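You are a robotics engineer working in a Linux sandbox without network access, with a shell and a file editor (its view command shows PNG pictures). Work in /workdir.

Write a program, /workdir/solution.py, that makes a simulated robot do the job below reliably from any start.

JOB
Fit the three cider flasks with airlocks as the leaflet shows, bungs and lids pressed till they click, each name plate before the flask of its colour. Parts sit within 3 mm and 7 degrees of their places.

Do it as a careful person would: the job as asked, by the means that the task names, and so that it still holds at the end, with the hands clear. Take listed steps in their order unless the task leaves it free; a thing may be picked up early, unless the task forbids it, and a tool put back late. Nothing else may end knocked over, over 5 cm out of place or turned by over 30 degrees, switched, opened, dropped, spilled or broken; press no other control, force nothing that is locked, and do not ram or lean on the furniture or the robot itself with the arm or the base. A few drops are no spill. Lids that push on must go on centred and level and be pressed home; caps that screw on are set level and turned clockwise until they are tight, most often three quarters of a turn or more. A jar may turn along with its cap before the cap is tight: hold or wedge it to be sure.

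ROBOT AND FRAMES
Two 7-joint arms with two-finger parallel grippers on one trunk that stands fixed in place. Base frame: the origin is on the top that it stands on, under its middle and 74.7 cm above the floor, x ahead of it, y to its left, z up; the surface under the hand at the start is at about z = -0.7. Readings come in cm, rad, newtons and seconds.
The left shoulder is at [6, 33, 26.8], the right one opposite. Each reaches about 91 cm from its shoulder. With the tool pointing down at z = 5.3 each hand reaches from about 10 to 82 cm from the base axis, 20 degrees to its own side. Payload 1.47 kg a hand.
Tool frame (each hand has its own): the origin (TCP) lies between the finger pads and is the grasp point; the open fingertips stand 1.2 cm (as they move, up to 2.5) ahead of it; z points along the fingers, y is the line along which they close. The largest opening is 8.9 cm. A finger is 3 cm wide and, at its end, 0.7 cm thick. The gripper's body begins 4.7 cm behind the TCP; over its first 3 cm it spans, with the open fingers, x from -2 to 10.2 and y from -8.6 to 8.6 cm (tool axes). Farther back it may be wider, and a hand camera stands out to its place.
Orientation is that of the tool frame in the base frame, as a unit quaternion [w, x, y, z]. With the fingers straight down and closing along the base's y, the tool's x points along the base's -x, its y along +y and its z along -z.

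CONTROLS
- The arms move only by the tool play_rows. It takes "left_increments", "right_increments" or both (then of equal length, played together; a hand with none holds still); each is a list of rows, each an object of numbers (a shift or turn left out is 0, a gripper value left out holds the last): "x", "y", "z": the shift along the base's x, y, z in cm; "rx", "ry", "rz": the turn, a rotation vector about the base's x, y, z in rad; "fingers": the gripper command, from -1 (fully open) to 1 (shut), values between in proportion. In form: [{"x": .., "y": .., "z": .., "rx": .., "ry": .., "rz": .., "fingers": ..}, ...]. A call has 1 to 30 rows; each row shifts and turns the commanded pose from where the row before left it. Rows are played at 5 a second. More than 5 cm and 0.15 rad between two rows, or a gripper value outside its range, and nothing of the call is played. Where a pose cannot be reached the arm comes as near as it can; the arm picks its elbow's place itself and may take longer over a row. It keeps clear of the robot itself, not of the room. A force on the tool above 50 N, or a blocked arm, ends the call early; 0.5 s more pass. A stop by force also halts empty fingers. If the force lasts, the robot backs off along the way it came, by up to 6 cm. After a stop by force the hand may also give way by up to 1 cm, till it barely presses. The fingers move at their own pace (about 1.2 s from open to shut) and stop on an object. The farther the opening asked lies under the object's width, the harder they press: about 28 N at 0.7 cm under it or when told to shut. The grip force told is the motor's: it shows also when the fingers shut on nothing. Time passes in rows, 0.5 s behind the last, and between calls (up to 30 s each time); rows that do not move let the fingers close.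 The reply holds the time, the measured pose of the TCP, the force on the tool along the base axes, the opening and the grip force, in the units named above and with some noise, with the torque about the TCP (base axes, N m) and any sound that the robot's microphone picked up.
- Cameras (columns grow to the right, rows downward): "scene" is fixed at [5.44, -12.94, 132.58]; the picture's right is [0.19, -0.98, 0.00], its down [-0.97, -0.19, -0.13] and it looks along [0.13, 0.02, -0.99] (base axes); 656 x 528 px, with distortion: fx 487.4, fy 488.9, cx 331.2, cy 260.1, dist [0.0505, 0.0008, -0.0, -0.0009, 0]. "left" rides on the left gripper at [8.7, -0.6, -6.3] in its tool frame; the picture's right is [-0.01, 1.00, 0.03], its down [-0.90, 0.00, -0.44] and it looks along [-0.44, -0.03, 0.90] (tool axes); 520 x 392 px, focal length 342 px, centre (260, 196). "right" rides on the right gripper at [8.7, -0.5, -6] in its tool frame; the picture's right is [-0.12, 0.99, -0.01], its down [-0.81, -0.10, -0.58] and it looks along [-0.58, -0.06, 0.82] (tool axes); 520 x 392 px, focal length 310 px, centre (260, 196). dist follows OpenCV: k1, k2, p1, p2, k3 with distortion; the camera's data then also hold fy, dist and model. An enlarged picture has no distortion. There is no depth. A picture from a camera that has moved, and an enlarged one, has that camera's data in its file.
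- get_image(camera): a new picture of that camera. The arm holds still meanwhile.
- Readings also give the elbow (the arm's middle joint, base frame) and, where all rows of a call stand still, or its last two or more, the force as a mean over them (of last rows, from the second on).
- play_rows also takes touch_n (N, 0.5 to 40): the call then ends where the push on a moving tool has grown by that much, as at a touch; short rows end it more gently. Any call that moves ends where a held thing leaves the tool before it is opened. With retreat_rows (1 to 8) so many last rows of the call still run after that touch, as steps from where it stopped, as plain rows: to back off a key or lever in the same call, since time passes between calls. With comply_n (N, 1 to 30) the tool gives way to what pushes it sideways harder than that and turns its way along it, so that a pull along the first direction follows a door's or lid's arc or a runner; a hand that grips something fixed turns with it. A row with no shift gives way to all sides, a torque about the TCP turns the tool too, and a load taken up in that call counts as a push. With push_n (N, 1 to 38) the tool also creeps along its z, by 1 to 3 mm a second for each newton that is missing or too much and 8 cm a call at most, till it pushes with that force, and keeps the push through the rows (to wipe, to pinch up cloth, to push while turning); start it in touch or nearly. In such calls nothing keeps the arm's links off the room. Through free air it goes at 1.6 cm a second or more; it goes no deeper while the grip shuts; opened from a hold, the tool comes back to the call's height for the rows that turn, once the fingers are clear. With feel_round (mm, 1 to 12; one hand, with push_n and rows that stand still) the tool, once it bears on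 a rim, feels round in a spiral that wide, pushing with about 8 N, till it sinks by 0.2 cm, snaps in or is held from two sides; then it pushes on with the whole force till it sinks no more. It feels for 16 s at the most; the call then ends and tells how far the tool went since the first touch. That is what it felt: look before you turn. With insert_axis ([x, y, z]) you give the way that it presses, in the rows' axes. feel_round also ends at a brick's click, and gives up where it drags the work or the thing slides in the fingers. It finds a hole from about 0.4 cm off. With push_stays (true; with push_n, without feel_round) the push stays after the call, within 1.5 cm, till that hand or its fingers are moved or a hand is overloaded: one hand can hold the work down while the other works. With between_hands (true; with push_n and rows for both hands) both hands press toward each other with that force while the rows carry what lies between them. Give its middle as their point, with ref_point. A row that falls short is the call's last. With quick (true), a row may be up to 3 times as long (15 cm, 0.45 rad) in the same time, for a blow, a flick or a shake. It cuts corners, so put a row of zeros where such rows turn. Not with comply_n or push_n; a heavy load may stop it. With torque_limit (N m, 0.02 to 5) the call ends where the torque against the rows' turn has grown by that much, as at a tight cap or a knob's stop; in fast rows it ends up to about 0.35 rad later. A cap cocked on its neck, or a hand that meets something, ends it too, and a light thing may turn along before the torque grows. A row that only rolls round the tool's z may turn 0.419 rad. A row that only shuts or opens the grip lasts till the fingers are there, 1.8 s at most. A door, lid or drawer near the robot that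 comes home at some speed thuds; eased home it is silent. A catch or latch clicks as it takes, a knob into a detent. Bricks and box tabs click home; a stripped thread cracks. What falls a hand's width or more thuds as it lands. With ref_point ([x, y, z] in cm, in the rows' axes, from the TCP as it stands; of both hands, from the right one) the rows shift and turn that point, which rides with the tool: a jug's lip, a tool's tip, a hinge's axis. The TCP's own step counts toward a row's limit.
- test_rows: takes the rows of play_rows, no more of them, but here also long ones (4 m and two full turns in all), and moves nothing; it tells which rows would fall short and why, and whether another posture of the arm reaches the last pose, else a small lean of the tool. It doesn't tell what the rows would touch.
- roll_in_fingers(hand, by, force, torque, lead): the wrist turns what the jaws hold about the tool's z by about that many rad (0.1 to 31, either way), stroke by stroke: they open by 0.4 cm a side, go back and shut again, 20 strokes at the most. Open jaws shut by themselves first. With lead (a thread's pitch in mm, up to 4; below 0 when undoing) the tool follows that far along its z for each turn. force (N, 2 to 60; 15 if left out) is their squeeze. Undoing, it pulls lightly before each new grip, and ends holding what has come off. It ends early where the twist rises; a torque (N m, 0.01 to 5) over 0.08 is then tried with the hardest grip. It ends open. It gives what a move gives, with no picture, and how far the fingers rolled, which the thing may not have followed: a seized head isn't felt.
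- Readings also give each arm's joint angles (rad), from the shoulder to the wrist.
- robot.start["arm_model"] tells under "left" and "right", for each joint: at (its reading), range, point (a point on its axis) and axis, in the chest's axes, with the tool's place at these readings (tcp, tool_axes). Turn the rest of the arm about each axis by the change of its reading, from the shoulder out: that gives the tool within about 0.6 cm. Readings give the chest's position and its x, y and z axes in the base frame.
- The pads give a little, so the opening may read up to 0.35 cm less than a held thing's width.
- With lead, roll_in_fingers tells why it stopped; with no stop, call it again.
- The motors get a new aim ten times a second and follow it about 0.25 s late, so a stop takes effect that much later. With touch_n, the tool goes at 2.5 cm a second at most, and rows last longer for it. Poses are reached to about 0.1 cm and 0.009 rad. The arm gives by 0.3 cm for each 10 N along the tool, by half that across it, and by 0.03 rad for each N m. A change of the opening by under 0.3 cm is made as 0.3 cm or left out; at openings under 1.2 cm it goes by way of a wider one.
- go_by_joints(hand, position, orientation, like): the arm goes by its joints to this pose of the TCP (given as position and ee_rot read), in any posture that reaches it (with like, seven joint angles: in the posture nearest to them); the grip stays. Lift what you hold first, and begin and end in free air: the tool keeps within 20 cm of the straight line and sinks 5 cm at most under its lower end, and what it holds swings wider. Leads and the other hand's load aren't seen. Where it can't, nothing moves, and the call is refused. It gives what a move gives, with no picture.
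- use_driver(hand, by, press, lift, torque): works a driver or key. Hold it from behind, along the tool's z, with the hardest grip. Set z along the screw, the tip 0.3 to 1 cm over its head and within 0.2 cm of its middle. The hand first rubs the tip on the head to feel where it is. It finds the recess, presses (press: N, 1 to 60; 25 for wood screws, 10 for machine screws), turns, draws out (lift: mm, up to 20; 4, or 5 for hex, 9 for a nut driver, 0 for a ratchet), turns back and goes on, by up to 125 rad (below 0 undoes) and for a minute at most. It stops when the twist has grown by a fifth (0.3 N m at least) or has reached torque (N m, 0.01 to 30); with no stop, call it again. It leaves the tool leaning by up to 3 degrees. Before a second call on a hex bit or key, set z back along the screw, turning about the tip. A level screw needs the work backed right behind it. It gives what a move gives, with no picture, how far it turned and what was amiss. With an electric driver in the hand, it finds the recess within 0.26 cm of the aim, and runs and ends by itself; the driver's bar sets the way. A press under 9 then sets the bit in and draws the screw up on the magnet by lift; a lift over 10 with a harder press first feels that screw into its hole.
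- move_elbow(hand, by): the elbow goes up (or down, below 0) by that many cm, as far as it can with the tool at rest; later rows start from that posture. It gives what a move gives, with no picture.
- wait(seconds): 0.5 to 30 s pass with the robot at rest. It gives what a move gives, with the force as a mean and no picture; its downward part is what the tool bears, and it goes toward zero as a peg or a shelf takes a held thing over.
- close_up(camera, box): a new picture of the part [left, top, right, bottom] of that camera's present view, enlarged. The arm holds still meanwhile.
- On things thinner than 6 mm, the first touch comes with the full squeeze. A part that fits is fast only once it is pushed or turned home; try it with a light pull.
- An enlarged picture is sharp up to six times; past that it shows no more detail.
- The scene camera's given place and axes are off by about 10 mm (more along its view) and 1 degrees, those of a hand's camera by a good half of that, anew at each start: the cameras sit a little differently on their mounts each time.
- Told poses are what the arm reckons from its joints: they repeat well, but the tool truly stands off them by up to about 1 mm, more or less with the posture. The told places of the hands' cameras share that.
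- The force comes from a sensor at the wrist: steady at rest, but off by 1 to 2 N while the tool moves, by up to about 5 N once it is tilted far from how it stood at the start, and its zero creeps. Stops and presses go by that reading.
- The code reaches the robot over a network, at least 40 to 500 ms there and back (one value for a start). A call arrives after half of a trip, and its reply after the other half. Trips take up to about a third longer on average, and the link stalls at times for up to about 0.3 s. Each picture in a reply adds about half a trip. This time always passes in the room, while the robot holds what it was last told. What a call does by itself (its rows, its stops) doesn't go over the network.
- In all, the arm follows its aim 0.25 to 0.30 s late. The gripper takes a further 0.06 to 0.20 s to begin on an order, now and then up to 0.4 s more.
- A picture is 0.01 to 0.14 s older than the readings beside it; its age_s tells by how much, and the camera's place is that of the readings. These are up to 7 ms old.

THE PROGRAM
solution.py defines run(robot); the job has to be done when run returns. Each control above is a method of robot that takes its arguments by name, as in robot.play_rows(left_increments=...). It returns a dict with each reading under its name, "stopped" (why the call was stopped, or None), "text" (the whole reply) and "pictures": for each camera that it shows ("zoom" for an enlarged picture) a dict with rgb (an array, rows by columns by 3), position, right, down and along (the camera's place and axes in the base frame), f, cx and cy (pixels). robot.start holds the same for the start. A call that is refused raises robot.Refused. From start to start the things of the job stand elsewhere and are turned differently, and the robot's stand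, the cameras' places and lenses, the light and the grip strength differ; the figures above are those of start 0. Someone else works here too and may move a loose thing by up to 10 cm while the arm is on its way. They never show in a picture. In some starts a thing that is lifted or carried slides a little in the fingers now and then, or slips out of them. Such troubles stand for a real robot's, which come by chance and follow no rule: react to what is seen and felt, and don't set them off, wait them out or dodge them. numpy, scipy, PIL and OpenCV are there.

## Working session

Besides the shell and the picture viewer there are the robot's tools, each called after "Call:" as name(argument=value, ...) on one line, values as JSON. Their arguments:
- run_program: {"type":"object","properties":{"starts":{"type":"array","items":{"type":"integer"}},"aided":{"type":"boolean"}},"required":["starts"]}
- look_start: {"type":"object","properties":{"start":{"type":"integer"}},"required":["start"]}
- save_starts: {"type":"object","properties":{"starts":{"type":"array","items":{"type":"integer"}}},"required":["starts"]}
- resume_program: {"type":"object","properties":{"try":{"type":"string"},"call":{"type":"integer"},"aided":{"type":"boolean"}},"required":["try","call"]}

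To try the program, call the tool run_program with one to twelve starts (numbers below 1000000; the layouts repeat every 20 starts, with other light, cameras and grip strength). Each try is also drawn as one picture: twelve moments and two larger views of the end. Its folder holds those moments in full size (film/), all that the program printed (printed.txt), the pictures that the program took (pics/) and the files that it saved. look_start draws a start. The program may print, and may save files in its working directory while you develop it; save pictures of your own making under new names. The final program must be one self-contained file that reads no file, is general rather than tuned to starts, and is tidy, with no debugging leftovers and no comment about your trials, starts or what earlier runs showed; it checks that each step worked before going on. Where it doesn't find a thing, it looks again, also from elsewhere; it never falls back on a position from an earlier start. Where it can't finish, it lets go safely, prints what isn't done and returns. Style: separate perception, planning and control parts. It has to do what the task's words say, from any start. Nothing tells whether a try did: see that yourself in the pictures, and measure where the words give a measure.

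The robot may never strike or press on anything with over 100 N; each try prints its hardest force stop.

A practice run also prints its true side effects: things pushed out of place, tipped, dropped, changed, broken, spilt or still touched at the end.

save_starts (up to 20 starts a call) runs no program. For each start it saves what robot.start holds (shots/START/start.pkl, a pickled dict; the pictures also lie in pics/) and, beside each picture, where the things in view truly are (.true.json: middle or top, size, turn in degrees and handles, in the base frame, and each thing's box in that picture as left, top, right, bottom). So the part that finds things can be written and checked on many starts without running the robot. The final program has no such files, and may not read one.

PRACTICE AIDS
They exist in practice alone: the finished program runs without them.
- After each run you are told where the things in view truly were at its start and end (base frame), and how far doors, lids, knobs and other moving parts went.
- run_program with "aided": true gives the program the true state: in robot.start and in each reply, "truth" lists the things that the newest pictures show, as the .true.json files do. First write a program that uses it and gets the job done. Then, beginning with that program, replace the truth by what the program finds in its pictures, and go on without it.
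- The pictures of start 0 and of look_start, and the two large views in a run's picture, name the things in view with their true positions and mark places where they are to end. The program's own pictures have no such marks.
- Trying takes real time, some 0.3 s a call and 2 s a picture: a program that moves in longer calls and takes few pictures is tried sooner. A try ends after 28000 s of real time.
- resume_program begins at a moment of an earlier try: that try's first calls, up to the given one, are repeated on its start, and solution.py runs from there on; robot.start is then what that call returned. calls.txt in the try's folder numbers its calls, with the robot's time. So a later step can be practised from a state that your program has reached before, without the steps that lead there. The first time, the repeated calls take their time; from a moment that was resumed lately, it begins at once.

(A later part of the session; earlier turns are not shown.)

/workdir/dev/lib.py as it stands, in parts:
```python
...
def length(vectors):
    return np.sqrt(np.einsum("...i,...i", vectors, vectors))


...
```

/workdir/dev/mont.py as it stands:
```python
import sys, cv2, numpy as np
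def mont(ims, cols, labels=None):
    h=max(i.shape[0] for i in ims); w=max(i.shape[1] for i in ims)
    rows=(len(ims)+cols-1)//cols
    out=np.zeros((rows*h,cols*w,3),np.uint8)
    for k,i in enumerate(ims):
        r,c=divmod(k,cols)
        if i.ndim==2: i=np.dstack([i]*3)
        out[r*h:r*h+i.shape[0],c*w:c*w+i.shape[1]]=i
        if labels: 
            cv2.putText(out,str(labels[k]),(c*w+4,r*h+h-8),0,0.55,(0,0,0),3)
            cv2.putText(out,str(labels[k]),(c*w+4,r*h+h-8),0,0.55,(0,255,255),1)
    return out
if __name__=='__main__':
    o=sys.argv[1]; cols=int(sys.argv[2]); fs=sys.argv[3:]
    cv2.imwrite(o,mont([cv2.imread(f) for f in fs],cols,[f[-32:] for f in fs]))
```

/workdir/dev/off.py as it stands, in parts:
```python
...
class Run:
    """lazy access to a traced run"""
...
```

```bash
cd /workdir/dev; cat off.py | head -120; python - <<'E'
from off import *
R=Run('033_start117'); C=R.L['calls']
for a,b in ((395,404),(470,481),(163,178)):
  for j in range(a,b):
    n,k,r=C[j]
    if not isinstance(r,dict): continue
    h='left' if ('left_increments' in k or k.get('hand')=='left' or k.get('camera')=='left') else 'right'
    p=np.array(r[h+'_position'])
    T={t['name'].split()[-1]:t for t in r.get('truth') or [] if length((t['centre']-p)[:2])<3.5 and t['centre'][2]>12}
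    rows=k.get(h+'_increments')
    s=''
    if rows: s=str({key:round(sum(x.get(key,0) for x in rows),3) for key in 'xyz'})+f' n{len(rows)} t{k.get("touch_n")}'
    print(j+1,n,h,s,p,r[h+'_force'],r[h+'_gripper_width'],r.get('heard'),{a:(t['centre'],t['tilt']) for a,t in T.items()})
  print()
E
```

```text
import sys,pickle,time,glob,re; sys.path.insert(0,'/workdir/dev')
from lib import *
import lib
from mont import mont
np.set_printoptions(suppress=True,precision=2,linewidth=170)
def load(run,sel=None):
    L=pickle.load(open(run+'/log.pkl','rb')); A={s:Arm(s,L['start']) for s in('left','right')}; V=[]; T={}
    for i,l in enumerate(L['log']):
        if sel is not None and i not in sel: continue
        for a in A.values(): a.read(l['state'])
        a=A[l['cam']]; o=A['left' if l['cam']=='right' else 'right']
        v=View(l['pic'],a,np.vstack([MAST,a.link_spheres(a.posture),o.spheres(o.posture)])); v.tag=l['tag']; v.truth=l.get('truth'); v.state=l['state']; V.append(v)
        for t in l.get('truth') or []: T[t['name'],tuple(np.round(t['centre'][:2]))]=t
    return A,V,list(T.values())
def draw(v,things,screens=(),k=1,mask=False):
    im=cv2.resize(v.rgb[...,::-1].astype(np.uint8),None,fx=k,fy=k,interpolation=cv2.INTER_CUBIC if k>1 else cv2.INTER_AREA)
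    if mask: cv2.drawContours(im,cv2.findContours(cv2.resize(np.uint8(np.isfinite(v.robot_distance)),None,fx=k,fy=k),1,1)[0],-1,(255,255,0),1)
    for t in things:
        if t is None: continue
        if not any(s.spacing for s in t.shape.solids): P=t.to_world(np.linspace((-100,0,0),(100,0,0),200))
        else: P,_=t.edges(v.eye)
        P=P[v.shows(P,[s for s in screens if s is not t])]
        for u in (v.project(P)+.5)*k-.5: cv2.circle(im,tuple(np.int32(u*16).tolist()),12 if k>1 else 8,(255,0,255),-1,cv2.LINE_AA,4)
    return im
def crop(v,t,things,size=200,screens=()):
    c=v.project(t.middle); r=max(12,1.35*t.radius*v.focal/length(t.middle-v.eye)); k=size/2/r
    M=np.array([[k,0,size/2-k*c[0]],[0,k,size/2-k*c[1]]]); im=cv2.warpAffine(v.rgb[...,::-1].astype(np.uint8),M,(size,size),flags=cv2.INTER_CUBIC)
    for t in things:
        P,_=t.edges(v.eye); P=P[v.shows(P,[s for s in (*screens,v.fingers) if s.shape is not t.shape])]
        for u in v.project(P)@M[:,:2].T+M[:,2]: cv2.circle(im,tuple(np.int32(u*16).tolist()),10,(255,0,255),-1,cv2.LINE_AA,4)
    return im
def err(a): s,t=difference(np.eye(4),a.mount_error); return np.r_[s,np.degrees(t)]
def yaw(t): return np.degrees(np.arctan2(t.pose[1,0],t.pose[0,0]))
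def save(ims,cols,labels=None,f='a'): cv2.imwrite(f'/workdir/tmp/{f}.jpg',mont(ims,cols,labels))
NAMES={'airlock cup':CUP,'airlock bell':BELL,'rubber bung':BUNG,'airlock lid':LID,'red name plate':PLATES[0],'yellow name plate':PLATES[1],'green name plate':PLATES[2],'slotted block':BLOCK,'airlock rest':REST}
SCALES={0:1.065,1:.923,2:.981,3:.959,4:1.013,5:1.032,6:.933,7:.928,8:.959,9:1.076,10:.928,11:1.004,12:.946,13:1.047,14:1.0,15:1.043,16:1.0,17:.975,18:.969,19:1.004}
def true_things(T,s):
    out=[]
    for t in T:
        if t['name'] in NAMES and t['tilt']<3:
            out.append(Thing(NAMES[t['name']],shifted((*t['centre'][:2],t['foot_top_z'][0]))@turned(Z,np.radians(t['yaw'])),s))
    return out
def surveys(): return sorted(glob.glob('/workdir/runs/01[234]_*'),key=lambda r:int(r.split('start')[-1])%20)
def thing_of(t,s,table):
    n=t['name']; Y_=turned(Z,np.radians(t['yaw']))
    if n=='leaflet': return Thing(LEAFLET,shifted((*t['centre'][:2],table))@Y_@shifted((0,-t['size'][1]/2,0)),t['size'][0]/43)
    sh=NAMES[n]
    return Thing(sh,shifted(t['centre'])@Y_@turned(X,np.radians(t['tilt']))@shifted(-s*sh.middle),s)
def true_world(n,run=None):
    A,V,T=load(run or surveys()[n]); P,s,E=pickle.load(open('/workdir/data/racks.pkl','rb'))[n]
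    for k in A: A[k].mount_error=E[k]
    w=World(Thing(RACK,P,s)); w.fixtures=[Thing(WALL,P),Thing(MAST_FOOT,np.eye(4))]+[Thing(ARM_FOOT,shifted((*a.shoulder[:2],0))) for a in A.values()]
    dz=w.table-np.median([t['foot_top_z'][0] for t in T if 'plate' not in t['name']])
    for t in T:
        th=thing_of(t,s,w.table-dz); th.pose=shifted(dz*Z)@th.pose; w.loose.append(th)
    return w,A,V
def tilt(g): return int(round(np.degrees(np.arccos(np.clip(-g.pose[2,2],-1,1))*(1 if g.pose[2,0]<0 else -1))))
SH={s.name:s for s in (RACK,BLOCK,REST,LEAFLET,ARM_FOOT,WALL,*KINDS)}
def full_world(n):
    """true world, completed by found furniture and the found direction of lying cups"""
    w,A,V=true_world(n)
    for name,P,s in pickle.load(open(f'/workdir/data/found{n}.pkl','rb')):
        t=Thing(SH[name],P,s)
        if t.shape not in KINDS and w.missing(t.shape) and (n,t.shape)!=(14,REST): w.loose.append(t)
        for p in w.parts(CUP):
            if t.shape is CUP and not is_upright(p) and length(p.middle-t.middle)<1.5 and p.pose[:3,2]@P[:3,2]<0: p.pose=shifted(p.middle)@turned(Z,np.pi)@shifted(-p.middle)@p.pose
    for a in A.values(): a.parking=parking(w,a)
    return w,A,V
SH[MAST_FOOT.name]=MAST_FOOT
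def replay(run,call):
    """world as last dumped before a call, the arms, and the views by call number"""
    run=glob.glob(f'/workdir/runs/{run}*')[0]; L=pickle.load(open(run+'/log.pkl','rb')); A,V,_=load(run); W=L['worlds']; D=W[max([k for k in W if k<=call] or [min(W)])]
    mk=lambda t:Thing(SH[t[0]],t[1],t[2]); w=World(mk(D['rack'])); w.loose=[mk(t) for t in D['loose']]
    w.fixtures=[Thing(ARM_FOOT,shifted((*a.shoulder[:2],0))) for a in A.values()]+[Thing(MAST_FOOT,np.eye(4)),Thing(WALL,w.rack.pose)]
    for n,i in D['fitted']: w.fitted[SH[n],i]=w.seat(SH[n],i)
    st=[c[2] for c in L['calls'][:call] if 'left_position' in c[2]][-1]
    for k,a in A.items(): a.mount_error=D['mount'][k]; a.parking=parking(w,a); a.read(st)
    return w,A,{int(v.tag[1:]):v for v in V},L
def calls(L,a,b):
    for i in range(a,b+1):
        n,k,r=L['calls'][i-1]
        if n=='get_image' or isinstance(r,str): print(i,n,r if isinstance(r,str) else ''); continue
        h=k.get('hand') or ('left' if 'left_increments' in k else 'right'); rows=k.get(h+'_increments',[])
        print(i,n[:4],h[0],len(rows),np.array([sum(x.get(c,0) for x in rows) for c in 'xyz']),{a:b for a,b in k.items() if a in('touch_n','push_n')},'t',r['t'],r[h+'_position'],'F',r[h+'_force'],'w',r[h+'_gripper_width'],r[h+'_gripper_force'],(r['stopped'] or '')[:90],r.get('heard',''))
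def tl(p): return int(round(np.degrees(np.arccos(p.pose[2,2].clip(-1,1)))))
class Run:
    """lazy access to a traced run"""
    def __init__(s,run):
        s.dir=glob.glob(f'/workdir/runs/{run}*')[0]; s.L=L=pickle.load(open(s.dir+'/log.pkl','rb')); s.txt=open(s.dir+'/printed.txt').read()
        s.A={k:Arm(k,L['start']) for k in('left','right')}; s.logs={int(l['tag'][1:]):l for l in L['log']}
    def world(s,call):
        W=s.L['worlds']; D=W[max([k for k in W if k<=call] or [min(W)])]; mk=lambda t:Thing(SH[t[0]],t[1],t[2]); w=World(mk(D['rack'])); w.loose=[mk(t) for t in D['loose']]
        w.fixtures=[Thing(ARM_FOOT,shifted((*a.shoulder[:2],0))) for a in s.A.values()]+[Thing(MAST_FOOT,np.eye(4)),Thing(WALL,w.rack.pose)]
        for n,i in D['fitted']: w.fitted[SH[n],i]=w.seat(SH[n],i)
        for k,a in s.A.items(): a.mount_error=D['mount'][k]
        return w
    def arms(s,call):
        w=s.world(call); st=[c[2] for c in s.L['calls'][:call] if 'left_position' in c[2]][-1]
        for a in s.A.values(): a.parking=parking(w,a); a.read(st)
        return list(s.A.values())
    def view(s,c):
        l=s.logs[c]
        for a in s.A.values(): a.read(l['state'])
        a=s.A[l['cam']]; o=s.A['left' if l['cam']=='right' else 'right']
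        v=View(l['pic'],a,np.vstack([MAST,a.link_spheres(a.posture),o.spheres(o.posture)])); v.truth=l.get('truth'); return v
    def pics(s,cs,cols=3,k=.8): save([cv2.resize(s.logs[c]['pic']['rgb'][...,::-1],None,fx=k,fy=k,interpolation=cv2.INTER_AREA) for c in cs],cols,cs)
    def lines(s,name): return [(int(m[1]),SH[m[2]],np.array(m[3].split(),float),int(m[4])) for m in re.finditer(rf'^ *(\d+) +\d+ {name} (.*?)@\[(.*?)\]/(\d+)',s.txt,re.M)]
396 play_rows right {'x': -0.081, 'y': 0.012, 'z': -4.561} n12 t4.0 [ 36.6  -31.62  25.5 ] [0.1, 0.1, -0.3] 2.4 None {'bell': ([36.6, -31.6, 22.2], 0), 'cup': ([36.6, -31.6, 19.2], 0), 'bung': ([36.6, -31.6, 16.4], 0)}
397 play_rows right {'x': 0.099, 'y': -0.008, 'z': 0.029} n1 t4.0 [ 36.7  -31.68  25.5 ] [0.1, 0.1, -0.3] 2.4 None {'bell': ([36.7, -31.7, 22.3], 0), 'cup': ([36.6, -31.6, 19.2], 0), 'bung': ([36.6, -31.6, 16.4], 0)}
398 play_rows right {'x': 0, 'y': 0, 'z': 0} n2 tNone [ 36.76 -31.59  25.51] [0.3, 0.1, -0.2] 3.12 None {'bell': ([36.8, -31.6, 21.5], 0), 'cup': ([36.6, -31.6, 19.2], 0), 'bung': ([36.6, -31.6, 16.4], 0)}
399 play_rows right {'x': 0.02, 'y': -0.05, 'z': 4.58} n2 tNone [ 36.66 -31.68  30.13] [0.1, -0.1, -0.4] 3.12 None {'bell': ([36.8, -31.6, 21.5], 0), 'cup': ([36.6, -31.6, 19.2], 0), 'bung': ([36.6, -31.6, 16.4], 0)}
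400 play_rows right {'x': -0.04, 'y': 0.09, 'z': 4.74} n2 tNone [ 36.64 -31.55  34.82] [0.1, 0.0, -0.3] 3.12 None {'bell': ([36.8, -31.6, 21.5], 0), 'cup': ([36.6, -31.6, 19.2], 0), 'bung': ([36.6, -31.6, 16.4], 0)}Traceback (most recent call last):
  File "<stdin>", line 8, in <module>
KeyError: 'right_position'
```

```bash
cd /workdir/dev; cat > cc.py <<'E'
from off import *
R=Run(sys.argv[1]); C=R.L['calls']
args=list(map(int,sys.argv[2:]))
for a,b in zip(args[::2],args[1::2]):
  for j in range(a-1,b):
    n,k,r=C[j]
    if not isinstance(r,dict): continue
    h='left' if ('left_increments' in k or k.get('hand')=='left' or k.get('camera')=='left') else 'right'
    if h+'_position' not in r: print(j+1,n); continue
    p=np.array(r[h+'_position'])
    T={t['name'].split()[-1]:t for t in r.get('truth') or [] if length((t['centre']-p)[:2])<3.5 and t['centre'][2]>12}
    rows=k.get(h+'_increments')
    s=''
    if rows: s=str([round(sum(x.get(key,0) for x in rows),2) for key in 'xyz'])+f' n{len(rows)} t{k.get("touch_n")}'
    print(j+1,n[:4],h[0],s,p,'F',r[h+'_force'],'w',r[h+'_gripper_width'],r.get('heard') or '',' '.join(f"{a}{t['centre']}/{t['tilt']}" for a,t in T.items()))
  print()
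E
python cc.py 033_start117 393 400 471 480 163 176
```

```text
393 play r [-0.01, -0.06, -4.89] n2 tNone [ 36.62 -31.68  30.07] F [0.4, 0.0, -0.2] w 2.4  bell[36.6, -31.7, 26.8]/0 cup[36.6, -31.6, 19.2]/0 bung[36.6, -31.6, 16.4]/0
394 get_image
395 play r [0.08, 0.05, 0.06] n1 tNone [ 36.78 -31.64  30.09] F [0.0, 0.0, -0.5] w 2.4  bell[36.8, -31.6, 26.8]/0 cup[36.6, -31.6, 19.2]/0 bung[36.6, -31.6, 16.4]/0
396 play r [-0.08, 0.01, -4.56] n12 t4.0 [ 36.6  -31.62  25.5 ] F [0.1, 0.1, -0.3] w 2.4  bell[36.6, -31.6, 22.2]/0 cup[36.6, -31.6, 19.2]/0 bung[36.6, -31.6, 16.4]/0
397 play r [0.1, -0.01, 0.03] n1 t4.0 [ 36.7  -31.68  25.5 ] F [0.1, 0.1, -0.3] w 2.4  bell[36.7, -31.7, 22.3]/0 cup[36.6, -31.6, 19.2]/0 bung[36.6, -31.6, 16.4]/0
398 play r [0, 0, 0] n2 tNone [ 36.76 -31.59  25.51] F [0.3, 0.1, -0.2] w 3.12  bell[36.8, -31.6, 21.5]/0 cup[36.6, -31.6, 19.2]/0 bung[36.6, -31.6, 16.4]/0
399 play r [0.02, -0.05, 4.58] n2 tNone [ 36.66 -31.68  30.13] F [0.1, -0.1, -0.4] w 3.12  bell[36.8, -31.6, 21.5]/0 cup[36.6, -31.6, 19.2]/0 bung[36.6, -31.6, 16.4]/0
400 play r [-0.04, 0.09, 4.74] n2 tNone [ 36.64 -31.55  34.82] F [0.1, 0.0, -0.3] w 3.12  bell[36.8, -31.6, 21.5]/0 cup[36.6, -31.6, 19.2]/0 bung[36.6, -31.6, 16.4]/0

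471 play r [-1.83, -0.26, -7.21] n3 tNone [ 36.76 -31.66  27.92] F [0.3, 0.1, -0.2] w 4.16  bell[36.8, -31.6, 21.5]/0 cup[36.6, -31.6, 19.2]/0 bung[36.6, -31.6, 16.4]/0 lid[36.6, -31.7, 25.1]/0
472 get_image
473 play r [0.19, 0.11, 0.12] n1 tNone [ 36.95 -31.56  28.06] F [0.4, 0.3, -0.3] w 4.16  bell[36.8, -31.6, 21.5]/0 cup[36.6, -31.6, 19.2]/0 bung[36.6, -31.6, 16.4]/0 lid[36.7, -31.6, 25.2]/0
474 play r [-0.0, 0.01, -0.92] n3 t4.0 [ 36.97 -31.55  27.14] F [0.5, 0.1, -0.2] w 4.16  bell[36.8, -31.6, 21.5]/0 cup[36.6, -31.6, 19.2]/0 bung[36.6, -31.6, 16.4]/0 lid[36.8, -31.6, 24.3]/0
475 play r [-0.02, -0.0, 0.0] n1 t4.0 [ 36.97 -31.55  27.16] F [0.5, 0.2, 0.0] w 4.16  bell[36.8, -31.6, 21.5]/0 cup[36.6, -31.6, 19.2]/0 bung[36.6, -31.6, 16.4]/0 lid[36.8, -31.6, 24.3]/0
476 play r [0.0, 0.0, -2.02] n9 t4.0 [ 36.98 -31.55  26.07] F [0.1, 0.3, 0.5] w 4.12  bell[37.1, -31.6, 21.5]/4 cup[36.6, -31.6, 19.2]/1 bung[36.6, -31.6, 16.4]/0 lid[36.8, -31.6, 23.2]/1
477 play r [0.0, 0.0, -3.2] n13 t28.0 [ 37.09 -31.49  26.  ] F [-0.5, 0.1, 1.2] w 4.08 snap bell[37.2, -31.6, 21.6]/3 cup[36.7, -31.6, 19.2]/2 bung[36.6, -31.6, 16.4]/0 lid[36.8, -31.6, 23.1]/2
478 play r [0, 0, 0] n2 tNone [ 36.97 -31.55  25.97] F [0.5, 0.2, -0.1] w 5.0  bell[37.0, -31.6, 21.5]/0 cup[36.6, -31.6, 19.2]/0 bung[36.6, -31.6, 16.4]/0 lid[36.6, -31.6, 23.0]/0
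479 play r [-0.02, -0.01, 2.09] n1 tNone [ 36.97 -31.55  28.03] F [0.4, 0.1, -0.1] w 5.0  bell[37.0, -31.6, 21.5]/0 cup[36.6, -31.6, 19.2]/0 bung[36.6, -31.6, 16.4]/0 lid[36.6, -31.6, 23.0]/0
480 play r [1.62, 0.19, 7.15] n3 tNone [ 38.54 -31.34  35.15] F [0.2, 0.3, -0.1] w 5.0  bell[37.0, -31.6, 21.5]/0 cup[36.6, -31.6, 19.2]/0 bung[36.6, -31.6, 16.4]/0 lid[36.6, -31.6, 23.0]/0

163 get_image
164 play l [-0.08, 0.15, 0.02] n1 tNone [32.39 -7.52 21.87] F [-0.2, -0.3, 0.3] w 4.04  bung[32.3, -7.4, 19.1]/0
165 play l [0.13, 0.02, -0.85] n3 t4.0 [32.52 -7.5  21.11] F [-0.8, -0.2, 0.5] w 4.04  bung[32.5, -7.4, 18.4]/0
166 play l [-0.0, -0.0, -0.09] n1 t4.0 [32.52 -7.5  20.98] F [-0.8, -0.3, 0.5] w 4.04  bung[32.5, -7.4, 18.2]/0
167 play l [0.0, 0.0, -2.61] n11 t4.0 [32.55 -7.54 19.29] F [-1.2, -0.3, 1.2] w 4.04  bung[32.5, -7.5, 16.5]/0
168 play l [0.0, 0.0, -3.2] n13 t28.0 [32.58 -7.74 18.73] F [-1.1, 0.4, 2.0] w 3.96  bung[32.5, -7.5, 16.6]/0
169 play l [0, 0, 0] n2 tNone [32.58 -7.76 18.72] F [-0.5, -0.4, 0.5] w 4.64  bung[32.5, -7.5, 16.5]/0
170 play l [0.0, 0.0, 2.94] n1 tNone [32.53 -7.79 21.61] F [-0.5, -0.4, 0.3] w 4.64  bung[32.5, -7.5, 16.5]/0
171 play l [0, 0, 0] n2 tNone [32.54 -7.81 21.63] F [-0.3, -0.4, 0.4] w 1.44  bung[32.5, -7.5, 16.5]/0
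172 play l [0.07, 0.07, 0.03] n1 tNone [32.72 -7.75 21.62] F [-0.6, -0.5, 0.4] w 1.44  bung[32.5, -7.5, 16.5]/0
173 play l [0.0, 0.0, -5.56] n23 t40 [32.73 -7.77 20.59] F [-0.4, -0.1, 1.5] w 1.44  bung[32.5, -7.5, 16.5]/0
174 play l [-0.01, 0.02, 1.03] n1 tNone [32.66 -7.68 21.51] F [-0.7, -0.1, 0.4] w 1.44  bung[32.5, -7.5, 16.5]/0
175 play l [-0.13, -0.11, 0.1] n1 tNone [32.52 -7.74 21.61] F [-0.6, -0.3, 0.5] w 1.44  bung[32.5, -7.5, 16.5]/0
176 play l [0.0, 0.11, 7.09] n3 tNone [32.6  -7.67 28.71] F [0.2, -0.6, 0.4] w 1.44  bung[32.5, -7.5, 16.5]/0
```

```bash
cd /workdir; cat dev/x_fling.py; ls runs | tail -22; for r in runs/03[012]*; do echo == $r; grep -v '^ *[0-9]* *[0-9]* ' $r/printed.txt | head -0; tail -n 45 $r/printed.txt | cut -c1-170; done
```

```text
import numpy as np, signal
def run(robot):
    signal.alarm(900)
    np.set_printoptions(formatter={'float':lambda x:'%+.2f'%x})
    S={'c':np.array(robot.start['left_position'] if 'left_position' in robot.start else robot.wait(seconds=.5)['left_position'])}
    def play(d,n=1,z=0,**k):
        d=np.array(d,float); S['c']=S['c']+d; d=d/n
        r=robot.play_rows(left_increments=[dict(x=float(d[0]),y=float(d[1]),z=float(d[2]))]*n+[{}]*z,**k); return np.array(r['left_position'])-S['c']
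    def wait(t): return np.array(robot.wait(seconds=t)['left_position'])-S['c']
    play((0,0,3)); g=np.random.default_rng(1)
    for i in range(6):
        play((0,0,9),3)
        print('far',play((0,0,-7),3),'wait',wait(1),'corr',play((*g.normal(size=2)*.1,0)),'down',play((0,0,-1.5),6,touch_n=4),'zero',play((0,0,0),2),'zero',play((0,0,0),5),'last',play((0,0,-.5),2,touch_n=4),flush=True)
    for i in range(2):
        play((0,0,2)); print(*[play((0,0,-.25),touch_n=4) for _ in range(8)])
023_start103
023_start115
024_start101
024_start110
024_start112
025_start104
025_start106
025_start107
026_start106
027_start107
028_start108
028_start109
028_start111
028_start113
029_start113
030_start113
031_start113
032_start113
033_start114
033_start117
033_start118
033_start119
== runs/030_start113
    shut bell[-0.4  0.1]/4 lid[0. 0.]25.5/0 cup[35.0, 10.2, 21.3] p[34.86 10.16 28.43] F[0.3, -0.3, 0.7] 
    push bell[-0.4  0.1]/2 lid[0. 0.]25.5/0 cup[35.0, 10.2, 21.3] p[34.89 10.13 28.43] F[-0.2, 0.3, 1.1] 
    up   bell[-0.4  0.2]/4 lid[0. 0.]26.2/0 cup[35.0, 10.2, 21.3] p[34.86 10.15 29.38] F[0.1, 0.6, -0.3] 
(0.17, 0) bell[-0.2  0.2]/13 lid[0.  0.1]25.9/1 cup[35.0, 10.2, 21.3] p[34.95 10.23 29.05] F[0.0, 0.4, -0.2] 
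    down bell[-0.2  0.1]/18 lid[0. 0.]25.7/3 cup[35.1, 10.2, 21.3] p[35.01 10.17 28.82] F[0.1, 0.2, 0.9] 
    open bell[-0.2  0. ]/18 lid[0. 0.]25.6/4 cup[35.1, 10.2, 21.3] p[35.01 10.18 28.82] F[0.0, 0.5, 0.2] 
    shut bell[-0.1  0.1]/18 lid[0.1 0. ]25.6/3 cup[35.0, 10.2, 21.3] p[35.01 10.17 28.82] F[0.0, 0.3, 0.3] 
    push bell[-0.1  0.1]/18 lid[0. 0.]25.6/3 cup[35.1, 10.2, 21.3] p[35.02 10.15 28.82] F[0.1, 0.3, 0.8] 
    up   bell[-0.3  0.2]/9 lid[0.  0.1]26.2/3 cup[35.0, 10.2, 21.2] p[34.97 10.23 29.37] F[0.4, 0.4, -0.1] 
(0.17, 0.05) bell[-0.1  0.2]/17 lid[0.1 0.1]25.8/3 cup[35.1, 10.3, 21.3] p[35.15 10.32 28.95] F[0.0, 0.5, 0.1] 
    down bell[0.  0.2]/17 lid[0.1 0.1]25.7/3 cup[35.1, 10.2, 21.3] p[35.15 10.25 28.89] F[0.0, 0.5, 0.5] 
    open bell[-0.1  0.1]/17 lid[0. 0.]25.7/3 cup[35.1, 10.2, 21.3] p[35.15 10.25 28.88] F[0.2, 0.8, 0.2] 
    shut bell[0.  0.1]/17 lid[0. 0.]25.6/3 cup[35.0, 10.2, 21.3] p[35.16 10.25 28.89] F[0.3, 0.5, 0.3] 
    push bell[-0.1  0.1]/17 lid[0. 0.]25.6/3 cup[35.1, 10.2, 21.2] p[35.18 10.22 28.88] F[0.0, 0.5, 0.8] 
    up   bell[-0.2  0.2]/14 lid[0. 0.]26.2/3 cup[35.1, 10.2, 21.3] p[35.15 10.24 29.4 ] F[0.1, 0.5, -0.4] 
(-0.17, -0.05) bell[-0.2  0.1]/16 lid[-0.1  0. ]25.8/3 cup[35.0, 10.2, 21.3] p[35.02 10.21 29.01] F[0.5, 0.5, -0.1] 
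    down bell[-0.1  0.1]/18 lid[0. 0.]25.7/3 cup[35.0, 10.2, 21.2] p[35.07 10.21 28.9 ] F[0.6, 0.6, 0.5] 
    open bell[0.  0.1]/17 lid[0. 0.]25.7/4 cup[35.0, 10.2, 21.3] p[34.94 10.21 28.89] F[0.4, 0.4, -0.2] 
    shut bell[-0.1  0.2]/18 lid[0.  0.1]25.7/2 cup[35.0, 10.2, 21.3] p[34.94 10.21 28.89] F[0.5, 0.3, 0.0] 
    push bell[0.  0.1]/18 lid[0. 0.]25.7/2 cup[35.0, 10.2, 21.3] p[34.98 10.16 28.88] F[0.4, 0.4, 0.3] 
    up   bell[-0.1  0.1]/16 lid[0.  0.1]26.2/2 cup[35.0, 10.2, 21.2] p[34.94 10.21 29.42] F[0.3, 0.4, -0.1] 
(-0.17, 0) bell[-0.2  0.1]/16 lid[-0.1  0. ]25.7/2 cup[35.0, 10.2, 21.3] p[34.83 10.11 28.96] F[0.3, 0.6, 0.0] 
    down bell[-0.2  0. ]/17 lid[-0.1 -0.1]25.7/2 cup[35.0, 10.2, 21.3] p[34.86 10.07 28.92] F[0.2, 0.6, 0.3] 
    open bell[0.  0.1]/17 lid[0.1 0. ]25.7/3 cup[35.0, 10.2, 21.3] p[34.86 10.06 28.92] F[0.0, 0.6, 0.0] 
    shut bell[0.  0.1]/18 lid[0. 0.]25.7/3 cup[35.0, 10.2, 21.3] p[34.86 10.06 28.92] F[0.1, 0.4, 0.0] 
    push bell[0.  0.1]/18 lid[0. 0.]25.6/3 cup[35.0, 10.2, 21.2] p[34.89 10.02 28.91] F[0.0, 0.4, 0.4] 
    up   bell[-0.1  0.2]/16 lid[0.  0.1]26.1/3 cup[35.0, 10.2, 21.3] p[34.82 10.13 29.35] F[0.2, 0.4, 0.0] 
(0.17, 0) bell[0.  0.2]/16 lid[0.1 0. ]25.7/3 cup[35.0, 10.3, 21.3] p[34.94 10.19 29.01] F[0.2, 0.4, -0.1] 
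    down bell[0.  0.2]/18 lid[0.1 0.1]25.7/3 cup[35.0, 10.2, 21.3] p[34.94 10.08 28.91] F[0.0, 0.5, 0.1] 
    open bell[0.  0.1]/17 lid[0.1 0. ]25.7/3 cup[35.0, 10.2, 21.3] p[35.03 10.15 28.9 ] F[0.2, 0.7, -0.1] 
    shut bell[0.  0.1]/18 lid[0.  0.1]25.6/3 cup[35.0, 10.2, 21.3] p[35.   10.17 28.89] F[0.1, 0.7, -0.1] 
    push bell[0.  0.1]/18 lid[0. 0.]25.6/3 cup[35.0, 10.2, 21.2] p[35.02 10.15 28.89] F[-0.1, 0.8, 0.3] 
    up   bell[0.  0.1]/16 lid[0. 0.]26.2/3 cup[35.0, 10.2, 21.3] p[34.99 10.17 29.4 ] F[0.2, 0.8, -0.2] 
(0.17, 0) bell[-0.1  0.2]/18 lid[0.  0.1]25.7/3 cup[35.1, 10.2, 21.3] p[35.08 10.24 28.98] F[0.2, 0.4, -0.1] 
    down bell[0.  0.2]/18 lid[0.  0.1]25.7/3 cup[35.1, 10.2, 21.3] p[35.1  10.2  28.89] F[0.1, 0.6, 0.0] 
    open bell[0.  0.1]/17 lid[0.1 0. ]25.6/4 cup[35.0, 10.2, 21.3] p[35.17 10.27 28.9 ] F[0.2, 0.6, 0.0] 
    shut bell[0.  0.1]/18 lid[0. 0.]25.6/3 cup[35.0, 10.2, 21.3] p[35.17 10.27 28.9 ] F[0.3, 0.5, -0.1] 
    push bell[0.  0.1]/18 lid[0.1 0. ]25.6/3 cup[35.0, 10.2, 21.2] p[35.19 10.24 28.89] F[0.2, 0.4, 0.4] 
    up   bell[-0.2  0.2]/9 lid[0. 0.]26.1/3 cup[35.0, 10.2, 21.3] p[35.17 10.27 29.37] F[0.2, 0.7, -0.2] 
(-0.17, 0) bell[-0.2  0.2]/14 lid[-0.1  0. ]25.7/3 cup[35.0, 10.2, 21.3] p[35.04 10.27 28.97] F[0.5, 0.6, -0.3] 
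    down bell[-0.1  0.1]/17 lid[0. 0.]25.6/4 cup[35.0, 10.2, 21.3] p[35.11 10.23 28.9 ] F[0.5, 0.6, 0.5] 
    open bell[0.  0.1]/17 lid[0. 0.]25.6/4 cup[35.0, 10.2, 21.3] p[35.03 10.18 28.88] F[0.2, 0.5, 0.0] 
    shut bell[0.  0.2]/1 lid[ 0.2 -0.2]25.7/6 cup[35.1, 10.0, 21.4] p[34.95 10.25 29.34] F[-1.1, 1.7, 3.1] 
    push bell[-0.1  0.2]/1 lid[ 0.2 -0.2]25.7/7 cup[35.1, 10.0, 21.4] p[34.93 10.26 29.35] F[-0.9, 1.6, 2.8] 
    up   bell[0.  0.2]/1 lid[ 0.2 -0.2]25.7/7 cup[35.1, 10.0, 21.4] p[34.93 10.25 29.35] F[-0.9, 1.6, 2.9] 
== runs/031_start113
bell[0.  0.1]/0 lid[-0.1  0. ]27.3/0 cup[35.0, 10.2, 21.3] p[35.02 10.28 29.83] F[0.0, 0.4, -0.1] 
0 [0.07 0.04] bell[0.  0.1]/0 lid[0.1 0. ]26.0/0 cup[35.0, 10.2, 21.3] p[35.15 10.25 28.51] F[0.1, 0.4, -0.1] 
    push bell[0.2 0.3]/0 lid[0. 0.]25.5/0 cup[35.1, 10.2, 21.3] p[35.16 10.27 28.04] F[-0.2, 0.7, 0.7] 
    up   bell[0.2 0.3]/0 lid[0. 0.]26.7/0 cup[35.1, 10.2, 21.3] p[35.14 10.29 29.25] F[-0.1, 0.4, -0.4] 
0.05 [0.09 0.04] bell[0.2 0.3]/0 lid[0. 0.]26.0/0 cup[35.1, 10.2, 21.3] p[35.17 10.25 28.59] F[0.2, 0.5, -0.4] 
    push bell[0.2 0.3]/0 lid[0. 0.]25.5/0 cup[35.1, 10.2, 21.3] p[35.18 10.24 28.06] F[0.0, 0.6, 0.5] 
    up   bell[0.2 0.3]/0 lid[0. 0.]26.6/0 cup[35.1, 10.2, 21.3] p[35.17 10.26 29.19] F[0.0, 0.6, -0.2] 
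-0.05 [-0.08 -0.06] bell[0.2 0.3]/0 lid[-0.2 -0.1]25.9/1 cup[35.1, 10.2, 21.2] p[35.   10.15 28.51] F[0.3, 0.7, 0.1] 
    push bell[-0.1  0. ]/0 lid[ 0.  -0.1]25.5/0 cup[35.0, 10.2, 21.3] p[35.06 10.16 28.13] F[0.1, 0.8, 0.8] 
    up   bell[-0.2  0. ]/0 lid[0. 0.]26.1/1 cup[35.0, 10.2, 21.3] p[35.   10.21 29.2 ] F[0.1, 0.5, -0.1] 
0.08 [0.06 0.  ] bell[-0.2  0. ]/0 lid[0. 0.]25.5/1 cup[35.1, 10.2, 21.3] p[35.14 10.21 28.64] F[-1.0, 0.6, 2.7] 
    push bell[-0.2  0. ]/0 lid[0. 0.]25.5/1 cup[35.1, 10.2, 21.3] p[35.13 10.18 28.65] F[-0.3, 0.9, 1.0] 
    up   bell[-0.2  0.1]/0 lid[0.  0.1]26.1/1 cup[35.1, 10.2, 21.2] p[35.13 10.28 29.21] F[0.2, 0.6, -0.1] 
-0.08 [ 0.   -0.06] bell[-0.3 -0.1]/1 lid[0.1 0. ]25.5/1 cup[35.0, 10.1, 21.3] p[35.08 10.15 28.65] F[-0.7, 0.5, 2.1] 
    push bell[-0.3 -0.2]/2 lid[0.1 0. ]25.5/1 cup[35.0, 10.2, 21.3] p[35.08 10.16 28.65] F[-0.1, 0.7, 1.3] 
    up   bell[-0.3 -0.2]/2 lid[0. 0.]26.1/1 cup[35.0, 10.2, 21.3] p[35.04 10.2  29.18] F[0.3, 0.7, 0.0] 
0.11 [0.06 0.01] bell[-0.2  0.1]/0 lid[0. 0.]25.5/1 cup[35.1, 10.2, 21.3] p[35.14 10.22 28.63] F[-0.4, 0.3, 1.6] 
    push bell[-0.1  0.1]/0 lid[0. 0.]25.5/1 cup[35.1, 10.2, 21.3] p[35.14 10.2  28.64] F[-0.2, 0.6, 1.2] 
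    up   bell[-0.1  0.1]/0 lid[0. 0.]26.1/1 cup[35.1, 10.2, 21.3] p[35.13 10.24 29.23] F[-0.1, 0.5, -0.1] 
-0.11 [-0.01 -0.04] bell[-0.2 -0.1]/0 lid[0.1 0. ]25.5/1 cup[35.0, 10.2, 21.3] p[35.07 10.17 28.63] F[-0.4, 0.2, 1.8] 
    push bell[-0.2 -0.1]/0 lid[0.1 0. ]25.5/1 cup[35.0, 10.2, 21.3] p[35.08 10.15 28.64] F[0.0, 0.7, 1.3] 
    up   bell[-0.2 -0.1]/0 lid[0.1 0. ]26.1/1 cup[35.0, 10.2, 21.3] p[35.06 10.16 29.18] F[0.3, 0.6, -0.1] 
0.14 [0.15 0.02] bell[0.1 0. ]/1 lid[0.1 0. ]25.5/1 cup[35.1, 10.2, 21.3] p[35.23 10.23 28.68] F[-1.6, 0.0, 2.6] 
    push bell[0.1 0. ]/1 lid[0.1 0. ]25.5/1 cup[35.1, 10.2, 21.3] p[35.19 10.23 28.66] F[-0.4, 0.4, 0.9] 
    up   bell[0.1 0.1]/0 lid[0.2 0.1]26.1/0 cup[35.1, 10.2, 21.2] p[35.27 10.29 29.22] F[-0.2, 0.6, 0.1] 
-0.14 [-0.11 -0.08] bell[-0.2 -0.2]/5 lid[0. 0.]25.5/0 cup[35.0, 10.1, 21.3] p[34.97 10.13 28.64] F[0.8, 0.7, 1.0] 
    push bell[-0.3 -0.3]/4 lid[0. 0.]25.5/0 cup[35.0, 10.1, 21.3] p[34.97 10.12 28.63] F[0.2, 0.8, 0.5] 
    up   bell[-0.3 -0.3]/4 lid[0. 0.]26.1/0 cup[35.0, 10.1, 21.3] p[34.96 10.13 29.23] F[0.1, 0.6, -0.3] 
0.17 [0.07 0.09] bell[-0.1 -0.1]/18 lid[0. 0.]25.6/4 cup[35.1, 10.2, 21.2] p[35.15 10.3  28.76] F[-0.5, -1.0, 4.2] 
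    push bell[-0.1 -0.1]/18 lid[0. 0.]25.6/3 cup[35.1, 10.2, 21.3] p[35.16 10.27 28.77] F[-0.4, 0.6, 1.0] 
    up   bell[-0.2 -0.1]/15 lid[0.1 0.1]26.0/3 cup[35.1, 10.2, 21.3] p[35.22 10.36 29.16] F[0.3, 0.6, 0.0] 
-0.17 [-0.09 -0.1 ] bell[-0.3 -0.3]/3 lid[0. 0.]25.6/2 cup[35.0, 10.1, 21.3] p[34.99 10.11 28.71] F[1.5, 1.9, 2.5] 
    push bell[-0.3 -0.2]/4 lid[0. 0.]25.5/0 cup[35.0, 10.1, 21.3] p[35.   10.11 28.67] F[0.3, 0.9, 0.6] 
    up   bell[-0.3 -0.2]/3 lid[-0.1  0. ]26.0/0 cup[35.0, 10.1, 21.3] p[34.91 10.09 29.17] F[-0.1, 0.8, -0.2] 
0.2 [0.1  0.07] bell[0.4 0.2]/2 lid[0.1 0.1]25.5/1 cup[35.1, 10.2, 21.3] p[35.18 10.28 28.7 ] F[-0.5, 0.4, 3.0] 
    push bell[0.4 0.2]/3 lid[0.1 0.1]25.5/1 cup[35.1, 10.2, 21.3] p[35.19 10.25 28.71] F[-0.3, 0.7, 0.8] 
    up   bell[0.3 0.2]/6 lid[0.1 0.1]25.9/1 cup[35.1, 10.2, 21.3] p[35.17 10.31 29.1 ] F[0.1, 0.6, -0.3] 
-0.2 [-0.11 -0.12] bell[0.1 0.1]/17 lid[0. 0.]25.6/3 cup[35.0, 10.1, 21.2] p[34.97 10.09 28.74] F[2.6, 0.7, 4.4] 
    push bell[0.1 0.1]/17 lid[0. 0.]25.6/3 cup[35.0, 10.1, 21.3] p[34.96 10.09 28.75] F[0.7, 0.8, 0.8] 
    up   bell[0.3 0.3]/2 lid[-0.1  0. ]26.1/2 cup[35.0, 10.1, 21.3] p[34.85 10.14 29.23] F[0.4, 0.6, -0.2] 
== runs/032_start113
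far [+0.00 +0.03 +0.04] wait [+0.00 +0.01 +0.07] corr [-0.03 -0.07 +0.07] down [-0.00 -0.04 +0.07] zero [-0.00 -0.03 +0.08] zero [-0.00 -0.03 +0.07] last [-0.02 -0.05 +0.
far [+0.01 -0.01 +0.05] wait [+0.01 -0.01 +0.08] corr [-0.02 -0.05 +0.09] down [-0.01 -0.06 +0.07] zero [-0.01 -0.06 +0.08] zero [-0.01 -0.06 +0.08] last [-0.02 -0.07 +0.
far [-0.06 +0.04 +0.10] wait [-0.06 +0.03 +0.11] corr [+0.02 -0.05 +0.10] down [+0.01 -0.02 +0.08] zero [+0.01 -0.02 +0.10] zero [+0.01 -0.02 +0.10] last [+0.01 -0.03 +0.
far [+0.05 -0.05 +0.07] wait [+0.04 -0.03 +0.06] corr [+0.02 -0.00 +0.07] down [+0.01 -0.02 +0.10] zero [+0.01 -0.01 +0.11] zero [+0.01 -0.01 +0.11] last [-0.00 -0.03 +0.
far [+0.04 -0.01 +0.05] wait [+0.04 -0.01 +0.08] corr [-0.00 -0.04 +0.08] down [-0.00 -0.01 +0.11] zero [-0.00 -0.01 +0.12] zero [-0.00 -0.01 +0.12] last [-0.01 -0.04 +0.
far [+0.02 -0.01 +0.09] wait [+0.02 -0.00 +0.10] corr [+0.02 -0.06 +0.10] down [-0.02 -0.03 +0.08] zero [-0.02 -0.03 +0.09] zero [-0.02 -0.03 +0.09] last [-0.02 -0.01 +0.
[+0.01 -0.04 +0.11] [-0.01 -0.03 +0.09] [-0.01 -0.04 +0.17] [-0.01 -0.02 +0.09] [-0.02 -0.04 +0.13] [-0.04 -0.01 +0.12] [-0.02 -0.03 +0.13] [-0.03 +0.00 +0.09]
[-0.07 +0.00 +0.15] [-0.06 -0.01 +0.06] [-0.06 -0.02 +0.12] [-0.06 -0.03 +0.14] [-0.03 -0.03 +0.13] [-0.02 -0.05 +0.15] [-0.01 -0.05 +0.14] [-0.02 -0.05 +0.10]
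```

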